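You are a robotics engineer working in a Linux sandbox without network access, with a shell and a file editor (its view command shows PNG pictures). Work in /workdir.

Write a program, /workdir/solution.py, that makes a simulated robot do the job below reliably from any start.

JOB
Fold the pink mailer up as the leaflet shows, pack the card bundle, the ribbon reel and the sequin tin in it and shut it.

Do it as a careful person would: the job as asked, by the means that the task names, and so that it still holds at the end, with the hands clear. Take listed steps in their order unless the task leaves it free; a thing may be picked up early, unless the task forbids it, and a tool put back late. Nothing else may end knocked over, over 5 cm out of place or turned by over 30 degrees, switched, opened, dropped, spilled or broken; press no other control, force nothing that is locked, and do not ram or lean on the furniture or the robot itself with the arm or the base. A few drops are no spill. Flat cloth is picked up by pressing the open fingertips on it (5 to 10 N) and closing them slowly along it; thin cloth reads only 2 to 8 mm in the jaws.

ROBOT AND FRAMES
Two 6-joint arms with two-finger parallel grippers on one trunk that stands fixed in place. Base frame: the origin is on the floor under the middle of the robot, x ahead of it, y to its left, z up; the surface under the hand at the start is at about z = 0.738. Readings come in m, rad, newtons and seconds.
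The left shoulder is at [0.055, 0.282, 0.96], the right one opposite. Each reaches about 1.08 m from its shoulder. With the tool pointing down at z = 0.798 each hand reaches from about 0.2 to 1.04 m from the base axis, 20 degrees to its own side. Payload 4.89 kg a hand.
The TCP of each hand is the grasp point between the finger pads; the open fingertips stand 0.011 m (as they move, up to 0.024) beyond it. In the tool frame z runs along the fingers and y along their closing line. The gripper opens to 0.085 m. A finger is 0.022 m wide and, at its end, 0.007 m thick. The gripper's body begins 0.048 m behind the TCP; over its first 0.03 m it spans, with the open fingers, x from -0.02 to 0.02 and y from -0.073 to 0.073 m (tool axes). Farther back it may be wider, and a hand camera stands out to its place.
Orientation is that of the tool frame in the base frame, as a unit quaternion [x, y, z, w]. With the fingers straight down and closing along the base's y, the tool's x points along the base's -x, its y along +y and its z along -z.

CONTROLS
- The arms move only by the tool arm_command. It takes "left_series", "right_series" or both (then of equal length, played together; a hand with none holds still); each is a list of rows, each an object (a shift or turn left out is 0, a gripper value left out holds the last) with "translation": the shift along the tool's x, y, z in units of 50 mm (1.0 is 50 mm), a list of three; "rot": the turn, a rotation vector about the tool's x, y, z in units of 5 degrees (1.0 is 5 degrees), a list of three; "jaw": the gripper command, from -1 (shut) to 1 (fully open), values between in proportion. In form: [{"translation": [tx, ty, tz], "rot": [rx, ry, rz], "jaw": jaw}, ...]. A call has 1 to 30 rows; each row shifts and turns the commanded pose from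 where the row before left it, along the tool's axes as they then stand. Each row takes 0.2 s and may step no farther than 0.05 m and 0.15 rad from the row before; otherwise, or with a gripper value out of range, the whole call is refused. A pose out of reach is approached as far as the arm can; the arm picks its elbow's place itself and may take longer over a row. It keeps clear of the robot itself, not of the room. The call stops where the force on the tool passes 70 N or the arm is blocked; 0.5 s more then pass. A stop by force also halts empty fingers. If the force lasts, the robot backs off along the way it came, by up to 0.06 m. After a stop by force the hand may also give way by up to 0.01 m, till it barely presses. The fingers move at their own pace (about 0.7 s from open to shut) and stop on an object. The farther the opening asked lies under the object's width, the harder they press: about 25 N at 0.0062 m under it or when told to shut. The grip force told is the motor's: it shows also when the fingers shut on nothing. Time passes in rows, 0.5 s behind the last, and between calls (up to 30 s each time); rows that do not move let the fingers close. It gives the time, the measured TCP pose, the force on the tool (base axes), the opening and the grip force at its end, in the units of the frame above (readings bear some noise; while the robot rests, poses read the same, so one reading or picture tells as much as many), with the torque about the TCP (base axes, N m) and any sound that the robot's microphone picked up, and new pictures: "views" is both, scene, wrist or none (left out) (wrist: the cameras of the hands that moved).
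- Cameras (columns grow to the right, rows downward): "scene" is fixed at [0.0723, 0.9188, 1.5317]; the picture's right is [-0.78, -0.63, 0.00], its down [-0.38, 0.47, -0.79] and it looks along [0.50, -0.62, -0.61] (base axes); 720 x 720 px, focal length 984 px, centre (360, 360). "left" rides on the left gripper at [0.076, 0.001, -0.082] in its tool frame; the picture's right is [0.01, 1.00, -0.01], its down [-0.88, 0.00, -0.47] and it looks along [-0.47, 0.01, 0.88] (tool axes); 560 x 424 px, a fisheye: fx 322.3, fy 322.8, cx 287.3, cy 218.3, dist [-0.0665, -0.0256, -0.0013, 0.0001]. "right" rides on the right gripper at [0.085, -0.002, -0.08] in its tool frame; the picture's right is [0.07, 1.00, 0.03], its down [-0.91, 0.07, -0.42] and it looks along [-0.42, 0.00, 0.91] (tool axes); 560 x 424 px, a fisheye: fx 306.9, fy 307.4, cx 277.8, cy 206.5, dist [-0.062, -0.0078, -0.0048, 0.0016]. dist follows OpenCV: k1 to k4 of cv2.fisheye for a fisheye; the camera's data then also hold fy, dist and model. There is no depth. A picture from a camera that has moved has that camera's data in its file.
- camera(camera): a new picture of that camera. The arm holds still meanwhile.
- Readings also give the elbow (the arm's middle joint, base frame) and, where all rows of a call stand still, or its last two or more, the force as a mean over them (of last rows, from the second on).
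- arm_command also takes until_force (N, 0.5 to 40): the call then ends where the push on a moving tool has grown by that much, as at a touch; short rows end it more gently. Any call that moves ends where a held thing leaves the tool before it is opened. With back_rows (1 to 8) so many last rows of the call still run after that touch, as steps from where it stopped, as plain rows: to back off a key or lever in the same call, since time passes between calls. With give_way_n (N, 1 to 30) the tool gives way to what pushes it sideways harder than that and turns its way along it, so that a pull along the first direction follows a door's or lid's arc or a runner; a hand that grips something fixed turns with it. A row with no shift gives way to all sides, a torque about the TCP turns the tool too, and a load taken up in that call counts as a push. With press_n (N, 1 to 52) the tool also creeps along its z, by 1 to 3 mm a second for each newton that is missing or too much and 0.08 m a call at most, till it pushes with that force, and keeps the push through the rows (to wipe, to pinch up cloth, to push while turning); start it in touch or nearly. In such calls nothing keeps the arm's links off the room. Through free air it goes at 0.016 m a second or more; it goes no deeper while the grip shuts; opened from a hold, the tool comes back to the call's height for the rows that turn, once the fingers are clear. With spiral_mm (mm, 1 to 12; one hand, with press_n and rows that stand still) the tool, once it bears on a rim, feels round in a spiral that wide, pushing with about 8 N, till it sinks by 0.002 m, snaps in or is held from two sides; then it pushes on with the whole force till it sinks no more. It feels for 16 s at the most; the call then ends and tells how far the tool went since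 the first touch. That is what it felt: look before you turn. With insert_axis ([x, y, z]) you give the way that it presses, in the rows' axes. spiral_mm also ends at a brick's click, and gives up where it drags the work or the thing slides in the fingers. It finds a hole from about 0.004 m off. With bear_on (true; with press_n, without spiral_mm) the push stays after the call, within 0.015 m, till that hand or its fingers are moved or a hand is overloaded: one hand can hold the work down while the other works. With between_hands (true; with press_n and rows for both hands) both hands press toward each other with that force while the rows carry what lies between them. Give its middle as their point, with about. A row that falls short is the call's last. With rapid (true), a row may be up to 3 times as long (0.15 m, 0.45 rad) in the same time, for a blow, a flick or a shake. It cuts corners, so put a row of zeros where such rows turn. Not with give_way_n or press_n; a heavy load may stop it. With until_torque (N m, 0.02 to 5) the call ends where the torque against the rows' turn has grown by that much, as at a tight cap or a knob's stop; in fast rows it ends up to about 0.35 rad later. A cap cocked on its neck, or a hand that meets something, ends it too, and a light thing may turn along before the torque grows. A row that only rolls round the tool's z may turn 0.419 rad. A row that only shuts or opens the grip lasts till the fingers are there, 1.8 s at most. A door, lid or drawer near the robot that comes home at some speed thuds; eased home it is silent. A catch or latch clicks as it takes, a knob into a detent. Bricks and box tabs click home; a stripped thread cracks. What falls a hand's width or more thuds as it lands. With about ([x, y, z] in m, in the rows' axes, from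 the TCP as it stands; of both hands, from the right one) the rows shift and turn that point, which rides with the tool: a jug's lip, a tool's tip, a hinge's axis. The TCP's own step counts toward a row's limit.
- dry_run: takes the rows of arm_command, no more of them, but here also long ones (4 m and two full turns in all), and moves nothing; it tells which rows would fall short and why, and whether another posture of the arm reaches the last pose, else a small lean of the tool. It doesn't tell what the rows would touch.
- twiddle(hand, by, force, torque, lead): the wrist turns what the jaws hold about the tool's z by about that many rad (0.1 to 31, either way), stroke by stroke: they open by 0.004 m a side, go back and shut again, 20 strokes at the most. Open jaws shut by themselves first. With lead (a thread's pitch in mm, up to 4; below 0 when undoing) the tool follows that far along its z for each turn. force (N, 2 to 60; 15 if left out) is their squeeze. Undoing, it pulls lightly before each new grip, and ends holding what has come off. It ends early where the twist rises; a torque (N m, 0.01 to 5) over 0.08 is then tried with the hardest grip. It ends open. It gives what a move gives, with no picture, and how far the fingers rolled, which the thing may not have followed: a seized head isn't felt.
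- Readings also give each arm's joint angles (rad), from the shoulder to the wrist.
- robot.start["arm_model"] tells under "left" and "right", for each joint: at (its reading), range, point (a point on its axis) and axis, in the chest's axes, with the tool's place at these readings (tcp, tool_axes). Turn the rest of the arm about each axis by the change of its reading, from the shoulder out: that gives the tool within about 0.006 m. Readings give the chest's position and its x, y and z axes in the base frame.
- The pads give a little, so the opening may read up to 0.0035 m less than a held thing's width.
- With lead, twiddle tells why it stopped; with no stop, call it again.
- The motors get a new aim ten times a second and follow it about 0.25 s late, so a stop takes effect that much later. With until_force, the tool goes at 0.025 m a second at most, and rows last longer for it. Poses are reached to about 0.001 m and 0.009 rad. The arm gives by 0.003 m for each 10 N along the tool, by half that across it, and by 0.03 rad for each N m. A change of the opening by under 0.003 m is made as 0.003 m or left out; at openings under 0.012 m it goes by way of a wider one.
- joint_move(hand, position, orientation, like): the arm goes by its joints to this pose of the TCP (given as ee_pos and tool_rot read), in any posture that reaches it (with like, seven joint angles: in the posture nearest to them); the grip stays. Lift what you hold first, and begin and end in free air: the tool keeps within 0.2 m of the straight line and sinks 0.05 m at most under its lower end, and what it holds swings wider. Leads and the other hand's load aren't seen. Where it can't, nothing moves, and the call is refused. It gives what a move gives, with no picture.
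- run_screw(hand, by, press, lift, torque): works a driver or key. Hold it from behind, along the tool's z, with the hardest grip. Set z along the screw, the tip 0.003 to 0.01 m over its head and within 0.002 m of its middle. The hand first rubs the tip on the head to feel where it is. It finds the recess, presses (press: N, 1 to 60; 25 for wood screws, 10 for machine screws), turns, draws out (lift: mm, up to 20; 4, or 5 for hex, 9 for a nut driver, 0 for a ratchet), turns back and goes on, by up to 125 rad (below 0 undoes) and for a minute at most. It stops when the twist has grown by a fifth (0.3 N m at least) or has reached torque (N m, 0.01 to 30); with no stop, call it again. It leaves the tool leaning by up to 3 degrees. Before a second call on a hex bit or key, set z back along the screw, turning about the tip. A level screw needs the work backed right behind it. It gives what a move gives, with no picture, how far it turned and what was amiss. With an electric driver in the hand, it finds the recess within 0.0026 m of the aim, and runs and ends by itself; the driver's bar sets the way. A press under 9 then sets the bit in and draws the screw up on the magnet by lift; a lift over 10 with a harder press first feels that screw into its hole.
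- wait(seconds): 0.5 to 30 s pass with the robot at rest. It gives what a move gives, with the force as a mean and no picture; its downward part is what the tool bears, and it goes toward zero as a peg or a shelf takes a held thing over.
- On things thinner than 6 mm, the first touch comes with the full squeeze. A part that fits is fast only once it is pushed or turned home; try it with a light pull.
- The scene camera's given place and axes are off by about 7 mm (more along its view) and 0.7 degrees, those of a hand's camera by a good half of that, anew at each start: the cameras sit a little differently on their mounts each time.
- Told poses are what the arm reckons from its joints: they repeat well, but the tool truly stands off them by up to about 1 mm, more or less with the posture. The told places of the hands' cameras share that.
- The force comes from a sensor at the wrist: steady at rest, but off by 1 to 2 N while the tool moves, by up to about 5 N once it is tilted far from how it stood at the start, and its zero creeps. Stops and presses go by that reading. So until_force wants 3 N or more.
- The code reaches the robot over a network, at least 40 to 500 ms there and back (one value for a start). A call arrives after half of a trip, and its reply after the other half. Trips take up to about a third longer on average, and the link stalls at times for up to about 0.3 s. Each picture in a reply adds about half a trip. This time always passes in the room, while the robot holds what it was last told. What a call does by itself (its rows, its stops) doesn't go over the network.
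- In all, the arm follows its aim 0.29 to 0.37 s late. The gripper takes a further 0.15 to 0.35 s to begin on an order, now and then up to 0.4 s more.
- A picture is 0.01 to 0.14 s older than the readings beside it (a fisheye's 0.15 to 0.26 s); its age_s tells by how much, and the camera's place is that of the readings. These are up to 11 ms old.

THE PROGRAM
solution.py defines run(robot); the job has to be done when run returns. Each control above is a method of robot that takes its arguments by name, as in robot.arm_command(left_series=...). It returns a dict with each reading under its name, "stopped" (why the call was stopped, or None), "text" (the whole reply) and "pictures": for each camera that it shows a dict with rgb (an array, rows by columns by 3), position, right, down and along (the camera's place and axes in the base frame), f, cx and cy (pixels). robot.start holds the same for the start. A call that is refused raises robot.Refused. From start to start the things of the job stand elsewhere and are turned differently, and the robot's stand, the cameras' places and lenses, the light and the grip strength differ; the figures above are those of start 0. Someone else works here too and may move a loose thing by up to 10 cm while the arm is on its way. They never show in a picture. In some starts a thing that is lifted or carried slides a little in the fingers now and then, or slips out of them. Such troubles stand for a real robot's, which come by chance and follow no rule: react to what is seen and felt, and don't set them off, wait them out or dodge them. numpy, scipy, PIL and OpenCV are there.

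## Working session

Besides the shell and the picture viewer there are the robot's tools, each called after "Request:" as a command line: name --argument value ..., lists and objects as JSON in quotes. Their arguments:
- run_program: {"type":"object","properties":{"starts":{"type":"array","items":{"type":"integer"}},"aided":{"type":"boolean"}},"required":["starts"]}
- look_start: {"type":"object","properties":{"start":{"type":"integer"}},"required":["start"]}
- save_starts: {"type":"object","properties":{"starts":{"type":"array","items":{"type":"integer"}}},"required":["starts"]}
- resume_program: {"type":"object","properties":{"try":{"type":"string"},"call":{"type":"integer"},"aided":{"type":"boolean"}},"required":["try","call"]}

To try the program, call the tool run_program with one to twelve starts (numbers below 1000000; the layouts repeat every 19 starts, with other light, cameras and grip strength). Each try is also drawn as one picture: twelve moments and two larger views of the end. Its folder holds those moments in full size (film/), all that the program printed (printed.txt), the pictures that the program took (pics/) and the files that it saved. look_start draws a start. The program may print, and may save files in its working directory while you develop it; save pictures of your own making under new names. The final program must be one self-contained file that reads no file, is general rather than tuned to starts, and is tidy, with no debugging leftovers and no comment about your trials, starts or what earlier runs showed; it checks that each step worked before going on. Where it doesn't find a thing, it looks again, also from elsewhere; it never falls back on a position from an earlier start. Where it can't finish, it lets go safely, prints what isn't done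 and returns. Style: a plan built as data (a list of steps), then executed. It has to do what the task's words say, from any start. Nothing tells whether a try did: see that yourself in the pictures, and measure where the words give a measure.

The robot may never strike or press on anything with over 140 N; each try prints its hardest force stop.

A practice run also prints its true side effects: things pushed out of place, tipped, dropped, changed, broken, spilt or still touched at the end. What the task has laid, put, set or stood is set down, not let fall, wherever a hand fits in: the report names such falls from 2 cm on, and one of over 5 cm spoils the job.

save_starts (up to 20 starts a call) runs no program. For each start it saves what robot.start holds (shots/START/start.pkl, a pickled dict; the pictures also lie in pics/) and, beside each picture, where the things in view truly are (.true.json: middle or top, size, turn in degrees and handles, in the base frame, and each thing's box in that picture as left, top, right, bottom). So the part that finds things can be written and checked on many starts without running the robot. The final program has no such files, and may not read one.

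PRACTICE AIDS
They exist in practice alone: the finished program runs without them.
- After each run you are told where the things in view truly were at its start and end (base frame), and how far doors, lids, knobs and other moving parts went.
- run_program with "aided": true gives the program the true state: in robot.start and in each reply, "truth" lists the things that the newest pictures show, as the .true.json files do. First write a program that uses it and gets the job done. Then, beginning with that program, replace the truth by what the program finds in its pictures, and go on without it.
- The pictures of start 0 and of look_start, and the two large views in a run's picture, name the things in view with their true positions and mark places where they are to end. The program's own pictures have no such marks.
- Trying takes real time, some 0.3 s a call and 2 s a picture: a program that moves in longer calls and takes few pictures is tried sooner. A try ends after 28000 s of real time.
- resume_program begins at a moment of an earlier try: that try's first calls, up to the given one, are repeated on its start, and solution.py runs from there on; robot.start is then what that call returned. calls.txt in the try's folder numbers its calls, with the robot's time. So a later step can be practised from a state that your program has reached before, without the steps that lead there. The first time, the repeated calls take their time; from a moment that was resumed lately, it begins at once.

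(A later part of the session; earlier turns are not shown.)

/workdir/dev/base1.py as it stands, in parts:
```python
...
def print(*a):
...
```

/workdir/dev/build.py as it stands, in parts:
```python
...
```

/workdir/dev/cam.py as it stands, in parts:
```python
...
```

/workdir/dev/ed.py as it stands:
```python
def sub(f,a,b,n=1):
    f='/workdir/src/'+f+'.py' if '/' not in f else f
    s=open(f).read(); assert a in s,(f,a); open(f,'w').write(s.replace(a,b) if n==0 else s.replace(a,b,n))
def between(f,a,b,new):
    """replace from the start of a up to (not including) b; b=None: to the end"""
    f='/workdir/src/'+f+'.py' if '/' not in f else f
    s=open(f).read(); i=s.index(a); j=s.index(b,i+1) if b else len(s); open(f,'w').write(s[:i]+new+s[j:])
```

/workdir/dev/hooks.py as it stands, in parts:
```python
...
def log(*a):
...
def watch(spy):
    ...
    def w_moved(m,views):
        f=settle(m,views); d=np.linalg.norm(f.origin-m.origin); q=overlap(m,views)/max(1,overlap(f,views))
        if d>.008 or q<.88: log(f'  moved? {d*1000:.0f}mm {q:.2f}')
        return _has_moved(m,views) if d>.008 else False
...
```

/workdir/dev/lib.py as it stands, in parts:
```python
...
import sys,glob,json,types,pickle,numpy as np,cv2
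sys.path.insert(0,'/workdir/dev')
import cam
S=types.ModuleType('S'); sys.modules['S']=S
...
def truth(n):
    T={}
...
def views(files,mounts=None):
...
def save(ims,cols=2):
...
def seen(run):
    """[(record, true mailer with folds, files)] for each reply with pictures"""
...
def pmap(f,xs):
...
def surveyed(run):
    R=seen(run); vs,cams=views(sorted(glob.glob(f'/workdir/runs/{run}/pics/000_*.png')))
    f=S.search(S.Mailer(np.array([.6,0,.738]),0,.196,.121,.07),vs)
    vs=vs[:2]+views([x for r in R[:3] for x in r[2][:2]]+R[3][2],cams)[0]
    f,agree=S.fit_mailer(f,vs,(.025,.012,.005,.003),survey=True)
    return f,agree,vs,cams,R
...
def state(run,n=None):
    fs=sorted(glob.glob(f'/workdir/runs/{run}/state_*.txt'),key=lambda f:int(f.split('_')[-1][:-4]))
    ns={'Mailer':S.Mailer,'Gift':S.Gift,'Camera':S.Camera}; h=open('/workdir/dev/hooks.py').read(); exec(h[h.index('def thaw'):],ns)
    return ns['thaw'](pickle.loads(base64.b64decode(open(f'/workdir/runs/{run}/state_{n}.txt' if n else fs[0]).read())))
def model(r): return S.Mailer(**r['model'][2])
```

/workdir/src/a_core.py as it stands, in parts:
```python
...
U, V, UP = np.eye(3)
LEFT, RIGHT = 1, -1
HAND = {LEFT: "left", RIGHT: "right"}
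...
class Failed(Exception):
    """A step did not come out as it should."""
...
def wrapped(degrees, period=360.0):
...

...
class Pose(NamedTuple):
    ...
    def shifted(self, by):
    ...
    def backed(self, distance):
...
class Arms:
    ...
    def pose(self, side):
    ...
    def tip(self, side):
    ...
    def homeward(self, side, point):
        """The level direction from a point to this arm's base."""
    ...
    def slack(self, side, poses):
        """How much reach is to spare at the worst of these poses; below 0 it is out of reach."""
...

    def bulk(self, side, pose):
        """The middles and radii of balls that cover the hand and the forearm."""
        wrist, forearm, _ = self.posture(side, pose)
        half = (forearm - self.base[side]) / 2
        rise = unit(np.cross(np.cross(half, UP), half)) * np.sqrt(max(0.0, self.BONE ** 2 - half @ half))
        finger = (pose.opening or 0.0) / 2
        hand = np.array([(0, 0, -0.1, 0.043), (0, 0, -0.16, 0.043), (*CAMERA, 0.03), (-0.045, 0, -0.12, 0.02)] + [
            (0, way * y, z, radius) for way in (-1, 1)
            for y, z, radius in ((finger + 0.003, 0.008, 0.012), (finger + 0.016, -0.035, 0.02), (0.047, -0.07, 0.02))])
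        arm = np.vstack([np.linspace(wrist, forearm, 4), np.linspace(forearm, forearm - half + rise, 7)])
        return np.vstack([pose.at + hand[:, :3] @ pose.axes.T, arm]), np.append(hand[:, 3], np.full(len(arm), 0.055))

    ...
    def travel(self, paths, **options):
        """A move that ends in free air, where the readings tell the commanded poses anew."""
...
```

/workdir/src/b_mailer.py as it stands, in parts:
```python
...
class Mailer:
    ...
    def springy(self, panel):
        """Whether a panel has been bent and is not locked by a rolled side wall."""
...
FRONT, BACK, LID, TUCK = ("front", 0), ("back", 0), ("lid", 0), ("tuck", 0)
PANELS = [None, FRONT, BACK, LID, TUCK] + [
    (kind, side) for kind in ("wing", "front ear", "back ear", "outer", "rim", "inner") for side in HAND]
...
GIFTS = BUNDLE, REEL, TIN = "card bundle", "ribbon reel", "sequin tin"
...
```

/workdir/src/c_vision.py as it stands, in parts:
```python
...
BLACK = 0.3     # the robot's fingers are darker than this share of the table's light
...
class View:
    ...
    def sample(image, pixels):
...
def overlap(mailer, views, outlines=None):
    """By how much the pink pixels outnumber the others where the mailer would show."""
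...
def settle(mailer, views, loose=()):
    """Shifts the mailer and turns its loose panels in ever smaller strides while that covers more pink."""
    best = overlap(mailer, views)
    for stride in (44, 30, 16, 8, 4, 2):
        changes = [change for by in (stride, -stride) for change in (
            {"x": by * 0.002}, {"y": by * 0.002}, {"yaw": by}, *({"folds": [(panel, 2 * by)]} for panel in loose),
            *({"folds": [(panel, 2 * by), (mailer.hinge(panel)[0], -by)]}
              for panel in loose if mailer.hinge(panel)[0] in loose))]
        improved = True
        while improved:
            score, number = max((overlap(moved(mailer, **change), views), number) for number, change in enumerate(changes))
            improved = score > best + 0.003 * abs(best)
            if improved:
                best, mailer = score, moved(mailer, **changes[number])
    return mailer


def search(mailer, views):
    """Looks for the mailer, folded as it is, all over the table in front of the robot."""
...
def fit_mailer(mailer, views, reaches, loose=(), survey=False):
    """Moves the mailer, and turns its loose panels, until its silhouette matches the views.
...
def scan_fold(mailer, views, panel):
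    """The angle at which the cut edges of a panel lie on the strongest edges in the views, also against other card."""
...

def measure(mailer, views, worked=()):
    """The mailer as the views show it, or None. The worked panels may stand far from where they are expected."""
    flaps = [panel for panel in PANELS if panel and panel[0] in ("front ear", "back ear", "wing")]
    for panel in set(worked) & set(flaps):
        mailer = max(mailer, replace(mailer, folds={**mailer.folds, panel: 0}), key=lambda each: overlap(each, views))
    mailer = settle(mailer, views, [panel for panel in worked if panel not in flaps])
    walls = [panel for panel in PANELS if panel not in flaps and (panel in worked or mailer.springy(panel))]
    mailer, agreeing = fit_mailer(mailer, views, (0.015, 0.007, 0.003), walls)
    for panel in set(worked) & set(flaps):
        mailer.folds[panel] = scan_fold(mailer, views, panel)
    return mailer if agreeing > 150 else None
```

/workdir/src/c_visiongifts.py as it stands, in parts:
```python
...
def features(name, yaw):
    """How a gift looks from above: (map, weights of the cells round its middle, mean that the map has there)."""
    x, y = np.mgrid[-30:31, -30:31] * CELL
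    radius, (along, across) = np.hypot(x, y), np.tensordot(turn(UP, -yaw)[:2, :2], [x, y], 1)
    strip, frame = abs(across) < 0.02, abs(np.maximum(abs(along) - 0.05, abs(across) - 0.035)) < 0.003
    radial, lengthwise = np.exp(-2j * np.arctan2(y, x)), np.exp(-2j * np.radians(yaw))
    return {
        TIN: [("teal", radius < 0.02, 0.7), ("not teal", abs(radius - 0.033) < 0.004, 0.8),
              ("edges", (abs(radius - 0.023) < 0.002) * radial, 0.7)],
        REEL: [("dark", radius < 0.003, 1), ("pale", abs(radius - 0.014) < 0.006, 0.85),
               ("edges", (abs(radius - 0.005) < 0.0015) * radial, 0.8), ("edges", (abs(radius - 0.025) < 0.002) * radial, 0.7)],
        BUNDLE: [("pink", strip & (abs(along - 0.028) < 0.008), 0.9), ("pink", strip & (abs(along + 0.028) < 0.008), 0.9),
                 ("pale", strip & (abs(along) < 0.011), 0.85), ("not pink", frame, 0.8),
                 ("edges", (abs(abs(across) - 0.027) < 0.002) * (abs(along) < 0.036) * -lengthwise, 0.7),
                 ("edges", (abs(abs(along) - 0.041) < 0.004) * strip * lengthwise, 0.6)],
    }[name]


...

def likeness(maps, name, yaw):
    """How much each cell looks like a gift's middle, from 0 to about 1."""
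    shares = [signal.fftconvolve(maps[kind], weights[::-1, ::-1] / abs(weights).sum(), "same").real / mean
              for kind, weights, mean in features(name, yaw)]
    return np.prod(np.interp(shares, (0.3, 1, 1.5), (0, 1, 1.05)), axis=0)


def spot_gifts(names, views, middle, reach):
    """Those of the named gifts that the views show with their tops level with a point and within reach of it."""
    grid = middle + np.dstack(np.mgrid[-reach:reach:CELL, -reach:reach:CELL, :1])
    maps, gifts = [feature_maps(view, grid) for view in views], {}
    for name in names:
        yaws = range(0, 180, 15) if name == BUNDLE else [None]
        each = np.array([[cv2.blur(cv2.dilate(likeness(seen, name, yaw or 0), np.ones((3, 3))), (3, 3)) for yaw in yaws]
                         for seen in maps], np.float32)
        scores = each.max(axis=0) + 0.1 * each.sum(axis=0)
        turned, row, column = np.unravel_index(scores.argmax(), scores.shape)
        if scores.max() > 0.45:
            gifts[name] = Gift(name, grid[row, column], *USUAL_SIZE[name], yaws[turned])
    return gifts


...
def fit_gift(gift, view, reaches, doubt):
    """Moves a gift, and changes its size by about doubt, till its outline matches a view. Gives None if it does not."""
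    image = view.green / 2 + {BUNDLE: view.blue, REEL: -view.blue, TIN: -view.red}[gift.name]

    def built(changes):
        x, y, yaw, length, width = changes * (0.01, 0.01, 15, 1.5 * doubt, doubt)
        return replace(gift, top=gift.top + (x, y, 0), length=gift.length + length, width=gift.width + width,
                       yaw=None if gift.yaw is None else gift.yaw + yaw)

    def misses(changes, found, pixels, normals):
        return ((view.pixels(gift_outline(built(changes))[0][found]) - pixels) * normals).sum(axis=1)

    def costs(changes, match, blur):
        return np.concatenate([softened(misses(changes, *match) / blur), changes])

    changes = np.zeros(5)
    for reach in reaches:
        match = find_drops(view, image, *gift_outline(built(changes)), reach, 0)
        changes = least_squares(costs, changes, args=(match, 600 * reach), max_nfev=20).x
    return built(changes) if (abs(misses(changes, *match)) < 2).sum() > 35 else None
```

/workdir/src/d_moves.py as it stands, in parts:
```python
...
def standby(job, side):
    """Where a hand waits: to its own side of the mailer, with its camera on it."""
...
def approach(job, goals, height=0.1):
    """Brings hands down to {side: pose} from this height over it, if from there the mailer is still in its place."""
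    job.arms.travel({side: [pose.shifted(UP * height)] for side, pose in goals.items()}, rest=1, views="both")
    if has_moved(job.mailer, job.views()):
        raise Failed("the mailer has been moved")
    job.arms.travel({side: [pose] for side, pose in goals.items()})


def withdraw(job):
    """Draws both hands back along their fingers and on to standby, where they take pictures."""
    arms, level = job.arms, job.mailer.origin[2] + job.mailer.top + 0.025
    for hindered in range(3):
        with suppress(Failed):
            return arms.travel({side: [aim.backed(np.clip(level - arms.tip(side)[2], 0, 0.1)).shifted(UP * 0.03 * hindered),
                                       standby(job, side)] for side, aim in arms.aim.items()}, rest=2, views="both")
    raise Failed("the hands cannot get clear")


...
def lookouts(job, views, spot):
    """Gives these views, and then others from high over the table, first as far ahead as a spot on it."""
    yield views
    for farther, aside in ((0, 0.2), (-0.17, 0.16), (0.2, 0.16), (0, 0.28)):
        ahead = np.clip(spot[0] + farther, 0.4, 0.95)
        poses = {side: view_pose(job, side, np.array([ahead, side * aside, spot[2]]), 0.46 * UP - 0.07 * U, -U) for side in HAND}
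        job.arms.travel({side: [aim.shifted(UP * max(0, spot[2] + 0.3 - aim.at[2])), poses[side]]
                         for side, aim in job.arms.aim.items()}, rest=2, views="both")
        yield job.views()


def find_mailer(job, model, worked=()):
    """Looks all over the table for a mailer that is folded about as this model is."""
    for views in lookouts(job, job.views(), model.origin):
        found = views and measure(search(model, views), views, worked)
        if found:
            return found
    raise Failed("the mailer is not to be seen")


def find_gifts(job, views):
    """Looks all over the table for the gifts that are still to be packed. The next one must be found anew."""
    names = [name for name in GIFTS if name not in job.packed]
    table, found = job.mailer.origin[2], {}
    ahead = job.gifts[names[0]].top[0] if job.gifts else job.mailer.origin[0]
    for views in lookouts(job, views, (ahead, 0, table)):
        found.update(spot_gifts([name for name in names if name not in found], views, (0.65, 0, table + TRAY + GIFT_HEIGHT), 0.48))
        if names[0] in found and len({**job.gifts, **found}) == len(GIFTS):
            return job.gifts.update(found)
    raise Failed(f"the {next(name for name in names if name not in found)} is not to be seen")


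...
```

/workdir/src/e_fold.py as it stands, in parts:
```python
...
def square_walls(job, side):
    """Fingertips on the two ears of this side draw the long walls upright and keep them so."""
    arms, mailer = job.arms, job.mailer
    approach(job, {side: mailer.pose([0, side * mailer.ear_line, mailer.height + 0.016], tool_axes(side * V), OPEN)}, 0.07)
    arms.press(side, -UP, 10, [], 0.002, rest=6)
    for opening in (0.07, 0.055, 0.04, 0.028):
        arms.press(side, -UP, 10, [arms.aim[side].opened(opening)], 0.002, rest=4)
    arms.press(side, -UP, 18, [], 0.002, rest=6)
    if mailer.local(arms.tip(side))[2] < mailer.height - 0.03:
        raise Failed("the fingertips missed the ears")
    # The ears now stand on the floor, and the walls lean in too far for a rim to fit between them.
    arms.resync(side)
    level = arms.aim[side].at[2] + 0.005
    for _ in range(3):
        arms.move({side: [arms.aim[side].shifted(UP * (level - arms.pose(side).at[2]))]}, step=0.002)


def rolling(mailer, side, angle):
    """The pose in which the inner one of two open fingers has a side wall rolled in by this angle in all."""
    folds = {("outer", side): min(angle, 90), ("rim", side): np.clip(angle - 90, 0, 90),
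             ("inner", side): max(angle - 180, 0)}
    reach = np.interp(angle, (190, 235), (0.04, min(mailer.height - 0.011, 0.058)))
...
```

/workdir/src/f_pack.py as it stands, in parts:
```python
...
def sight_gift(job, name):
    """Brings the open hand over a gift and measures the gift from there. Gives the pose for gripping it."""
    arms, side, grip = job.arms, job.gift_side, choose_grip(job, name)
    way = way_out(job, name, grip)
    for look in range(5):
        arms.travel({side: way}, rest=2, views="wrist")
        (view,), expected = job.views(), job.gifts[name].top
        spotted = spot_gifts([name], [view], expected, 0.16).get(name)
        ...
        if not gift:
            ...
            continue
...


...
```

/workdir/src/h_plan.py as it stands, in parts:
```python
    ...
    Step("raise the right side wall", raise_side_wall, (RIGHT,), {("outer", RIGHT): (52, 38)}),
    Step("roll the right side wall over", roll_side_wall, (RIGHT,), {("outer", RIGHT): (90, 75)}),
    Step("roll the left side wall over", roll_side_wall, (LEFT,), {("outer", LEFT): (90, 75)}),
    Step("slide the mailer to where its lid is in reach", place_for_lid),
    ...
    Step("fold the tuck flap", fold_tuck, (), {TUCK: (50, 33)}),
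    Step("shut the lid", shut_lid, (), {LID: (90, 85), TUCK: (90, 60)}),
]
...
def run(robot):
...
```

View /tmp/a.png

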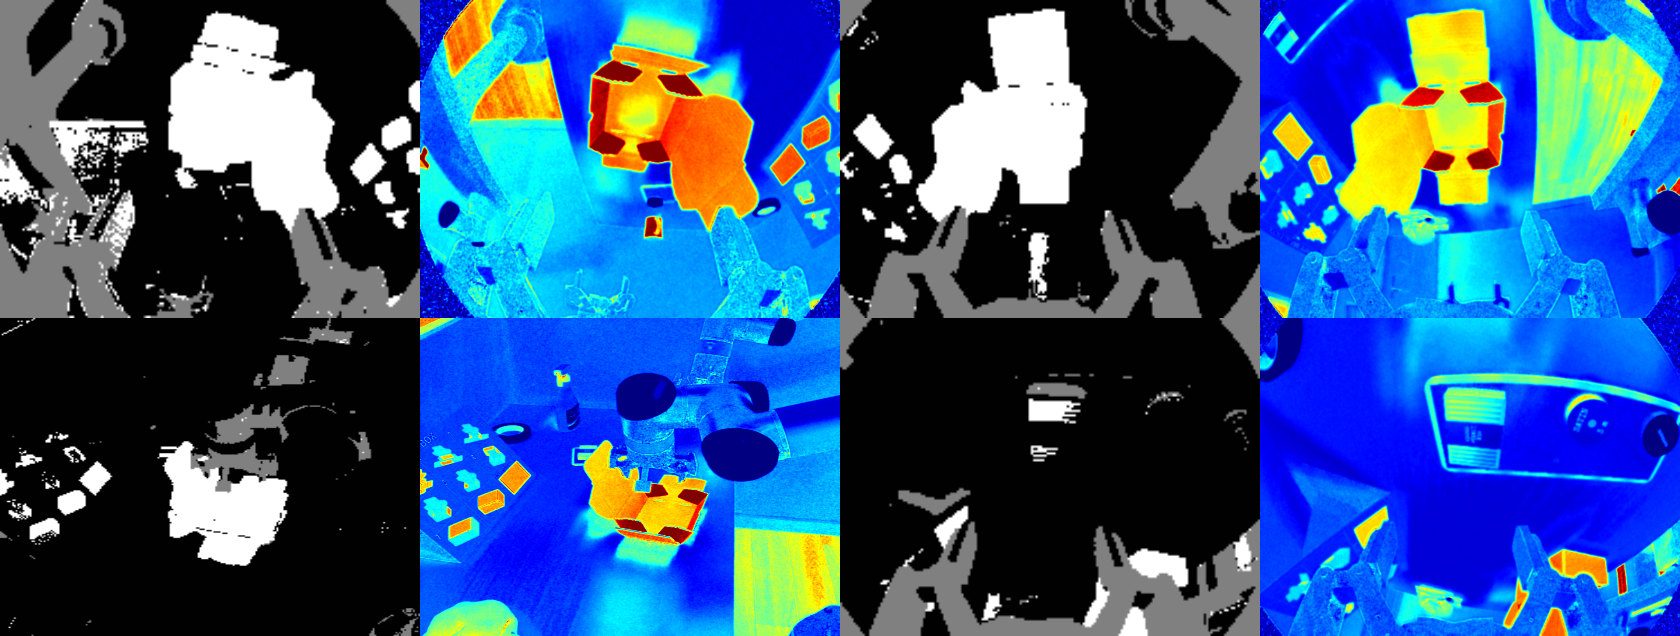

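```bash
cd /workdir && python3 - <<'E'
import sys; sys.path.insert(0,'dev')
from ed import *
between('c_vision','def measure(',None,'''def measure(mailer, views, worked=()):
    """The mailer as the views show it, or None. The worked panels may stand far from where they are expected."""
    flaps = [panel for panel in PANELS if panel and panel[0] in ("front ear", "back ear", "wing")]
    walls = [panel for panel in PANELS if panel not in flaps and (panel in worked or mailer.springy(panel))]
    guesses = [mailer, settle(mailer, views, [panel for panel in worked if panel in walls])]
    guesses += [replace(mailer, folds={**mailer.folds, **dict.fromkeys(worked, 0)})] if worked else []
    fits = [fit_mailer(guess, views, (0.015, 0.007, 0.003), walls) for guess in guesses]
    if DEBUG: print([(n,[round(f.folds[p]) for p in worked]) for f,n in fits],end=' ')
    mailer, agreeing = max(fits, key=lambda fit: fit[1] + 10 * (fit is fits[0]))
    for panel in set(worked) & set(flaps):
        mailer.folds[panel] = scan_fold(mailer, views, panel)
    return mailer if agreeing > 250 else None
''')
sub('c_vision','for stride in (44, 30, 16, 8, 4, 2):','for stride in (28, 16, 8, 4, 2):')
between('c_visiongifts','    strip, frame =','def likeness','''    band, near, far = ((abs(across) < 0.02) & (abs(along - middle) < 0.009) for middle in (0, -0.027, 0.027))
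    frame = abs(np.maximum(abs(along) - 0.05, abs(across) - 0.035)) < 0.003
    radial, lengthwise = np.exp(-2j * np.arctan2(y, x)), np.exp(-2j * np.radians(yaw))
    return {
        TIN: [("teal", radius < 0.02, 0.7), ("not teal", abs(radius - 0.033) < 0.004, 0.8),
              ("edges", (abs(radius - 0.023) < 0.002) * radial, 0.7)],
        REEL: [("dark", radius < 0.003, 1), ("pale", abs(radius - 0.014) < 0.006, 0.85),
               ("edges", (abs(radius - 0.005) < 0.0015) * radial, 0.8), ("edges", (abs(radius - 0.025) < 0.002) * radial, 0.7)],
        BUNDLE: [("pink", near | far, 0.9), ("pale", band, 0.85),
                 *(("red", pane / pane.sum() - other / other.sum(), 0.03) for pane, other in ((near, band), (far, band), (near | far, frame))),
                 ("edges", (abs(abs(across) - 0.027) < 0.002) * (abs(along) < 0.036) * -lengthwise, 0.7),
                 ("edges", (abs(abs(along) - 0.041) < 0.004) * (abs(across) < 0.02) * lengthwise, 0.6)],
    }[name]


def feature_maps(view, grid):
    """The colours at the points of a level grid, and its edges as complex numbers with twice their normals' angles."""
    pixels = view.pixels(grid)
    red, green, blue, light = (view.sample(image, pixels) for image in (view.red, view.green, view.blue, view.light))
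    shade = cv2.blur(cv2.dilate(green, np.ones((9, 9))), (5, 5)) - green
    teal, pink = (red < -0.25) & (abs(blue) < 0.22), (red > 0) & (red + blue > -0.08) & (blue < red) & (light > BLACK)
    pale = (abs(red) < 0.16) & (abs(blue + 0.1) < 0.15) & (shade < 0.3) & (light > 0.5)
    slopes = np.array([np.dot(np.dstack(np.gradient(image)), (1, 1j)) ** 2 for image in (green, 2 * red, 2 * blue)])
    return {"teal": teal, "not teal": ~teal, "pink": pink, "pale": pale, "dark": shade > 0.35, "red": np.clip(red, -0.1, 0.25),
            "edges": slopes.sum(axis=0) / (abs(slopes).sum(axis=0) + 0.001)}


''')
E
cat > dev/t_locate.py <<'E'
"""t_locate.py [-u] regex run... : measure at each review; -u: with the pictures from before the step"""
import sys,re,io,contextlib; sys.path.insert(0,'/workdir/dev')
from lib import *
S.DEBUG=1; undone='-u' in sys.argv; args=[a for a in sys.argv[1:] if a!='-u']
def one(run):
    cams=state(run)['cameras']; ends={int(f.split('_')[-1][:-4]) for f in glob.glob(f'runs/{run}/state_*.txt')}; R=[x for x in seen(run) if x[0]['n'] in ends]
    steps={s.act.__name__+str(s.args):s for s in S.PLAN}; o=io.StringIO()
    with contextlib.redirect_stdout(o):
        print(run)
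        for (r0,m0,f0),(r,m,files) in zip(R,R[1:]):
            st=steps[r['step']]
            if not st.folds or not re.search(args[0],r['step']): continue
            M=model(r)
            if undone: m,files=m0,f0
            print(' ',r['step'][:14],end=' '); f=S.measure(M,views(files,cams)[0],list(st.folds))
            print(f and [f"{f.folds[p]:.0f}/{m.folds[p]:.0f}" for p in st.folds])
    return o.getvalue()
print(''.join(pmap(one,[os.path.basename(d) for a in args[1:] for d in sorted(glob.glob('runs/'+a+'*'))])).replace("'",'').replace('[','').replace(']',''))
E
python3 dev/t_locate.py 'wall|lid|tuck' 052_start39 052_start41;python3 dev/t_locate.py -u . 052_start39
```

```text
052_start39
  raise_back_wal (546, 76), (546, 76), (331, 3) 76/76
  raise_front_wa (606, 79), (606, 79), (381, -3) 79/78
  raise_side_wal (481, 53), (410, 6), (414, 2) 53/51
  raise_side_wal (474, 56), (478, 56), (405, 6) 56/54
  raise_side_wal (471, 54), (473, 54), (431, 48) 54/52
  roll_side_wall (542, 91), (542, 91), (469, 7) 91/90
  roll_side_wall (561, 94), (561, 94), (468, 8) 94/90
052_start41
  raise_back_wal (595, 75), (595, 75), (334, -4) 75/75
  raise_front_wa (535, 79), (535, 79), (421, 0) 79/77
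  raise_side_wal (559, 52), (559, 52), (465, 17) 52/51
  raise_side_wal (563, 53), (563, 53), (475, 44) 53/51
  roll_side_wall (656, 90), (655, 90), (556, 10) 90/90
  roll_side_wall (648, 89), (649, 89), (547, 12) 89/90
  fold_tuck() (689, 48), (688, 48), (553, 7) 48/48
  shut_lid() (584, 118, 90), (584, 118, 90), (419, 14, -29) 118/91, 90/88

052_start39
  raise_back_wal (334, 58), (625, 0), (625, 0) -0/0
  raise_front_wa (416, 80), (543, -1), (543, -1) -1/0
  fold_ears(1,) (544, 88, 88), (544, 88, 88), (606, 0, 0) -2/-1, -2/0
  fold_ears(-1,) (464, 88, 88), (464, 88, 88), (512, 0, 0) -2/-1, -2/0
  raise_side_wal (434, 59), (528, 0), (528, 0) -0/0
  raise_side_wal (481, 53), (412, 6), (412, 1) 53/51
  raise_side_wal (403, 40), (485, 2), (485, 2) 2/1
  roll_side_wall (157, 87), (149, 45), (159, 2) None
  roll_side_wall (510, 101), (485, -9), (502, 28) 101/47
```

```bash
cd /workdir && cat > /tmp/v.py <<'E'
import sys; sys.path.insert(0,'/workdir/dev')
from lib import *
ims=[]
for run in ('052_start40','052_start41','052_start42'):
    cams=state(run)['cameras']; r,m,files=seen(run)[-1]; vs=views(files,cams)[0]; M=model(r)
    f,n=S.fit_mailer(M,vs,(.015,.007,.003)); print(n,S.scan_fold(f,vs,S.LID),[S.fit_mailer(S.replace(f,folds={**f.folds,S.LID:a}),vs,(.003,))[1] for a in (90,87,84,80,75,60)])
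    if run!='052_start42': ims+=[cv2.resize(v.picture['rgb'],(560,424)) for v in vs]
save(ims,3)
E
python3 /tmp/v.py
```

```text
477 93.0 [476, 508, 527, 460, 382, 361]
584 94.5 [583, 613, 666, 586, 487, 450]
576 93.0 [575, 603, 648, 579, 485, 445]
```

View /tmp/a.png

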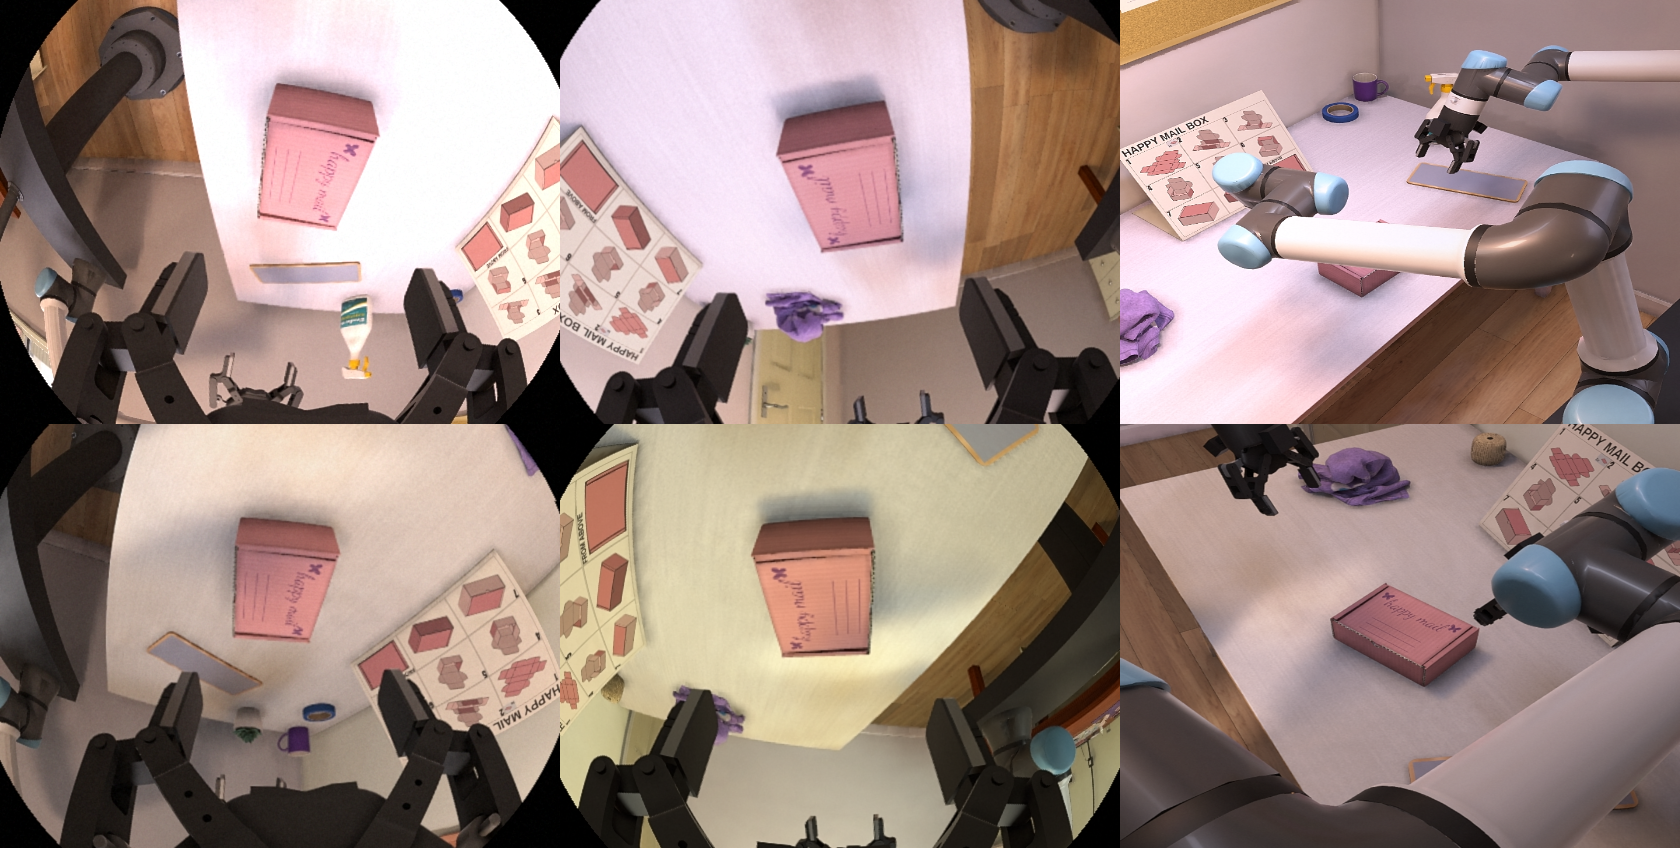

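```bash
cd /workdir && python3 - <<'E'
import sys; sys.path.insert(0,'dev')
from ed import *
sub('c_vision','''    if DEBUG: print([(n,[round(f.folds[p]) for p in worked]) for f,n in fits],end=' ')
''','')
sub('c_vision','''    for panel in set(worked) & set(flaps):
        mailer.folds[panel] = scan_fold(mailer, views, panel)
''','''    for panel in worked:
        if panel in flaps or panel == LID and mailer.folds[LID] > 80:
            mailer.folds[panel] = scan_fold(mailer, views, panel)
''')
between('d_moves','def find_mailer(','def find_gifts','''def find_mailer(job, model):
    """Looks all over the table for a mailer that is folded about as this model is."""
    for views in lookouts(job, job.views(), model.origin):
        found = search(model, views)
        if overlap(found, views) > 1500:
            return found
    raise Failed("the mailer is not to be seen")


''')
between('d_moves','    withdraw(job)\n    job.mailer = measure',None,'''    for _ in range(3):
        withdraw(job)
        found = measure(job.mailer, job.views(), worked)
        job.mailer = found or find_mailer(job, job.mailer)
        if found:
            return
    raise Failed("the mailer does not look as it should")
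''')
sub('a_core','''    def bulk(self''','''    def within_reach(self, side, pose):
        """A pose in free air, drawn toward the arm's base if it lies too far out."""
        home = self.homeward(side, pose.at)
        return max((pose.shifted(home * nearer) for nearer in np.arange(0, 0.15, 0.005)),
                   key=lambda each: min(self.slack(side, [each]), 0))

    def bulk(self''')
sub('d_moves','{side: [pose.shifted(UP * height)] for side, pose in goals.items()}, rest=1, views="both")','{side: [job.arms.within_reach(side, pose.shifted(UP * height))] for side, pose in goals.items()},\n                    rest=1, views="both")')
between('d_moves','        with suppress(Failed):\n            return arms.travel','    raise Failed("the hands cannot','''        clear = {side: aim.backed(np.clip(level - arms.tip(side)[2], 0, 0.1)).shifted(UP * 0.03 * hindered)
                 for side, aim in arms.aim.items()}
        with suppress(Failed):
            return arms.travel({side: [arms.within_reach(side, clear[side]), standby(job, side)] for side in HAND},
                               rest=2, views="both")
''')
sub('d_moves','[aim.shifted(UP * max(0, spot[2] + 0.3 - aim.at[2])), poses[side]]','[job.arms.within_reach(side, aim.shifted(UP * max(0, spot[2] + 0.3 - aim.at[2]))), poses[side]]')
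sub('f_pack','arms.travel({side: way}, rest=2, views="wrist")','arms.travel({side: [arms.within_reach(side, pose) for pose in way]}, rest=2, views="wrist")')
sub('h_plan','{("outer", RIGHT): (90, 75)}','{("outer", RIGHT): (90, 70)}'); sub('h_plan','{("outer", LEFT): (90, 75)}','{("outer", LEFT): (90, 70)}')
sub('h_plan','{LID: (90, 85), TUCK: (90, 60)}','{LID: (91, 88), TUCK: (90, 60)}')
H='/workdir/dev/hooks.py'
sub(H,'''        f=settle(m,views); d=''','''        for k in GIFTS:
            p=spy.job.arms.pose(spy.job.gift_side)
            if k in spy.step: log('  inhand',np.round(1000*(spy.T[k]['centre']-p.at)@p.axes),spy.T[k].get('tilt'))
        f=settle(m,views); d=''')
sub(H,"if d>.008 or q<.88:","if q<.9:")
sub('/workdir/dev/t_locate.py',"S.DEBUG=1; ","")
E
cat > dev/t_gifts.py <<'E'
"""t_gifts.py [-s] run...: close looks (and with -s the survey) of runs that saved states"""
import sys,time; sys.path.insert(0,'/workdir/dev')
from lib import *
src=open('/workdir/src/c_visiongifts.py').read().replace("        if scores.max() > 0.45:\n","        best=scores.max(); scores[:, max(0,row-20):row+20, max(0,column-20):column+20]=0; SC[name]=f'{best:.2f}/{scores.max():.2f}'\n        if 1:\n").replace("    return built(changes) if (abs(misses(changes, *match)) < 2).sum() > 35 else None","    SC['n']=(abs(misses(changes, *match)) < 2).sum(); return built(changes)")
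S.SC=SC={}; exec(src,S.__dict__)
def err(g,t): return np.round([*((g.top-t['centre'])[:2]*1000),*([S.wrapped(g.yaw-t['yaw'],180)] if g.yaw is not None else []),1000*(g.width-t['size'][1])]).astype(int)
def one(run):
    st=state(run); cams=st['cameras']; R=seen(run); z=st['mailer'].origin[2]+.023; out=run
    if '-s' in sys.argv:
        vs=views(sorted(glob.glob(f'/workdir/runs/{run}/pics/000_*.png'))[:2]+[x for r in R[:4] for x in r[2]],cams)[0]; T={**truth(int(run.split('start')[1])%19),**R[3][0]['T']}
        out+=' '+' '.join(f"{abs(err(g,T[k])[:2]).max()} {SC[k]}" for k,g in S.spot_gifts(S.GIFTS,vs,np.array([.65,0,z]),.48).items())
    for r,m,files in R:
        if len(files)==1 and r['step'].startswith('pack') and 'right' in files[0] and r['open']['right']:
            k=r['step'][6:-3]; v=views(files,cams)[0]; g=S.spot_gifts([k],v,np.r_[r['T'][k]['centre'][:2],z],.15)[k]; h=S.fit_gift(g,v[0],(.008,.004,.002),.003)
            out+=f" | {k[0]}{r['n']} {SC[k]} {err(h,r['T'][k])} n={SC['n']}"
    return out
print('\n'.join(pmap(one,[os.path.basename(d) for a in sys.argv[1:] for d in sorted(glob.glob('runs/'+a+'*'))])))
E
python3 dev/t_gifts.py -s 052; python3 dev/build.py '*P(0)'
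```

```text
052_start39 3 1.90/0.00 1 1.49/0.00 3 1.95/0.66 | c147 1.37/0.00 [ 1 -4 -3  2] n=50 | c148 1.00/0.00 [-1  1 -1  2] n=53 | c157 1.38/0.00 [-1  0  0  0] n=55 | c158 1.03/0.00 [-1  0  0  2] n=50 | c167 1.38/0.00 [-1  0 -2  2] n=52 | c168 1.01/0.00 [-1  0  0  2] n=50 | c177 1.37/0.00 [ 0  0 -1  0] n=52 | c178 1.05/0.00 [-1  0  0  1] n=50
052_start40 1 1.46/0.05 1 1.50/0.00 4 1.66/0.75 | c154 1.37/0.00 [-1 -3 -1  2] n=54 | r165 1.14/0.00 [ 0 -1  0] n=60 | s176 1.09/0.00 [-1 -2  0] n=59
052_start41 2 1.98/0.00 1 1.68/0.11 3 1.91/0.26 | c154 1.31/0.00 [-1  1  0 -1] n=60 | r166 1.02/0.00 [0 1 1] n=60 | s177 1.08/0.00 [-1  1 -1] n=60 | s188 1.10/0.00 [-1  0 -1] n=60
052_start42 1 2.01/0.07 501 0.02/0.00 3 1.73/0.46 | c151 1.14/0.00 [-1 -1  0 -1] n=60 | r162 1.04/0.00 [-1 -1  0] n=60 | s173 1.14/0.00 [-1  0  0] n=59
```

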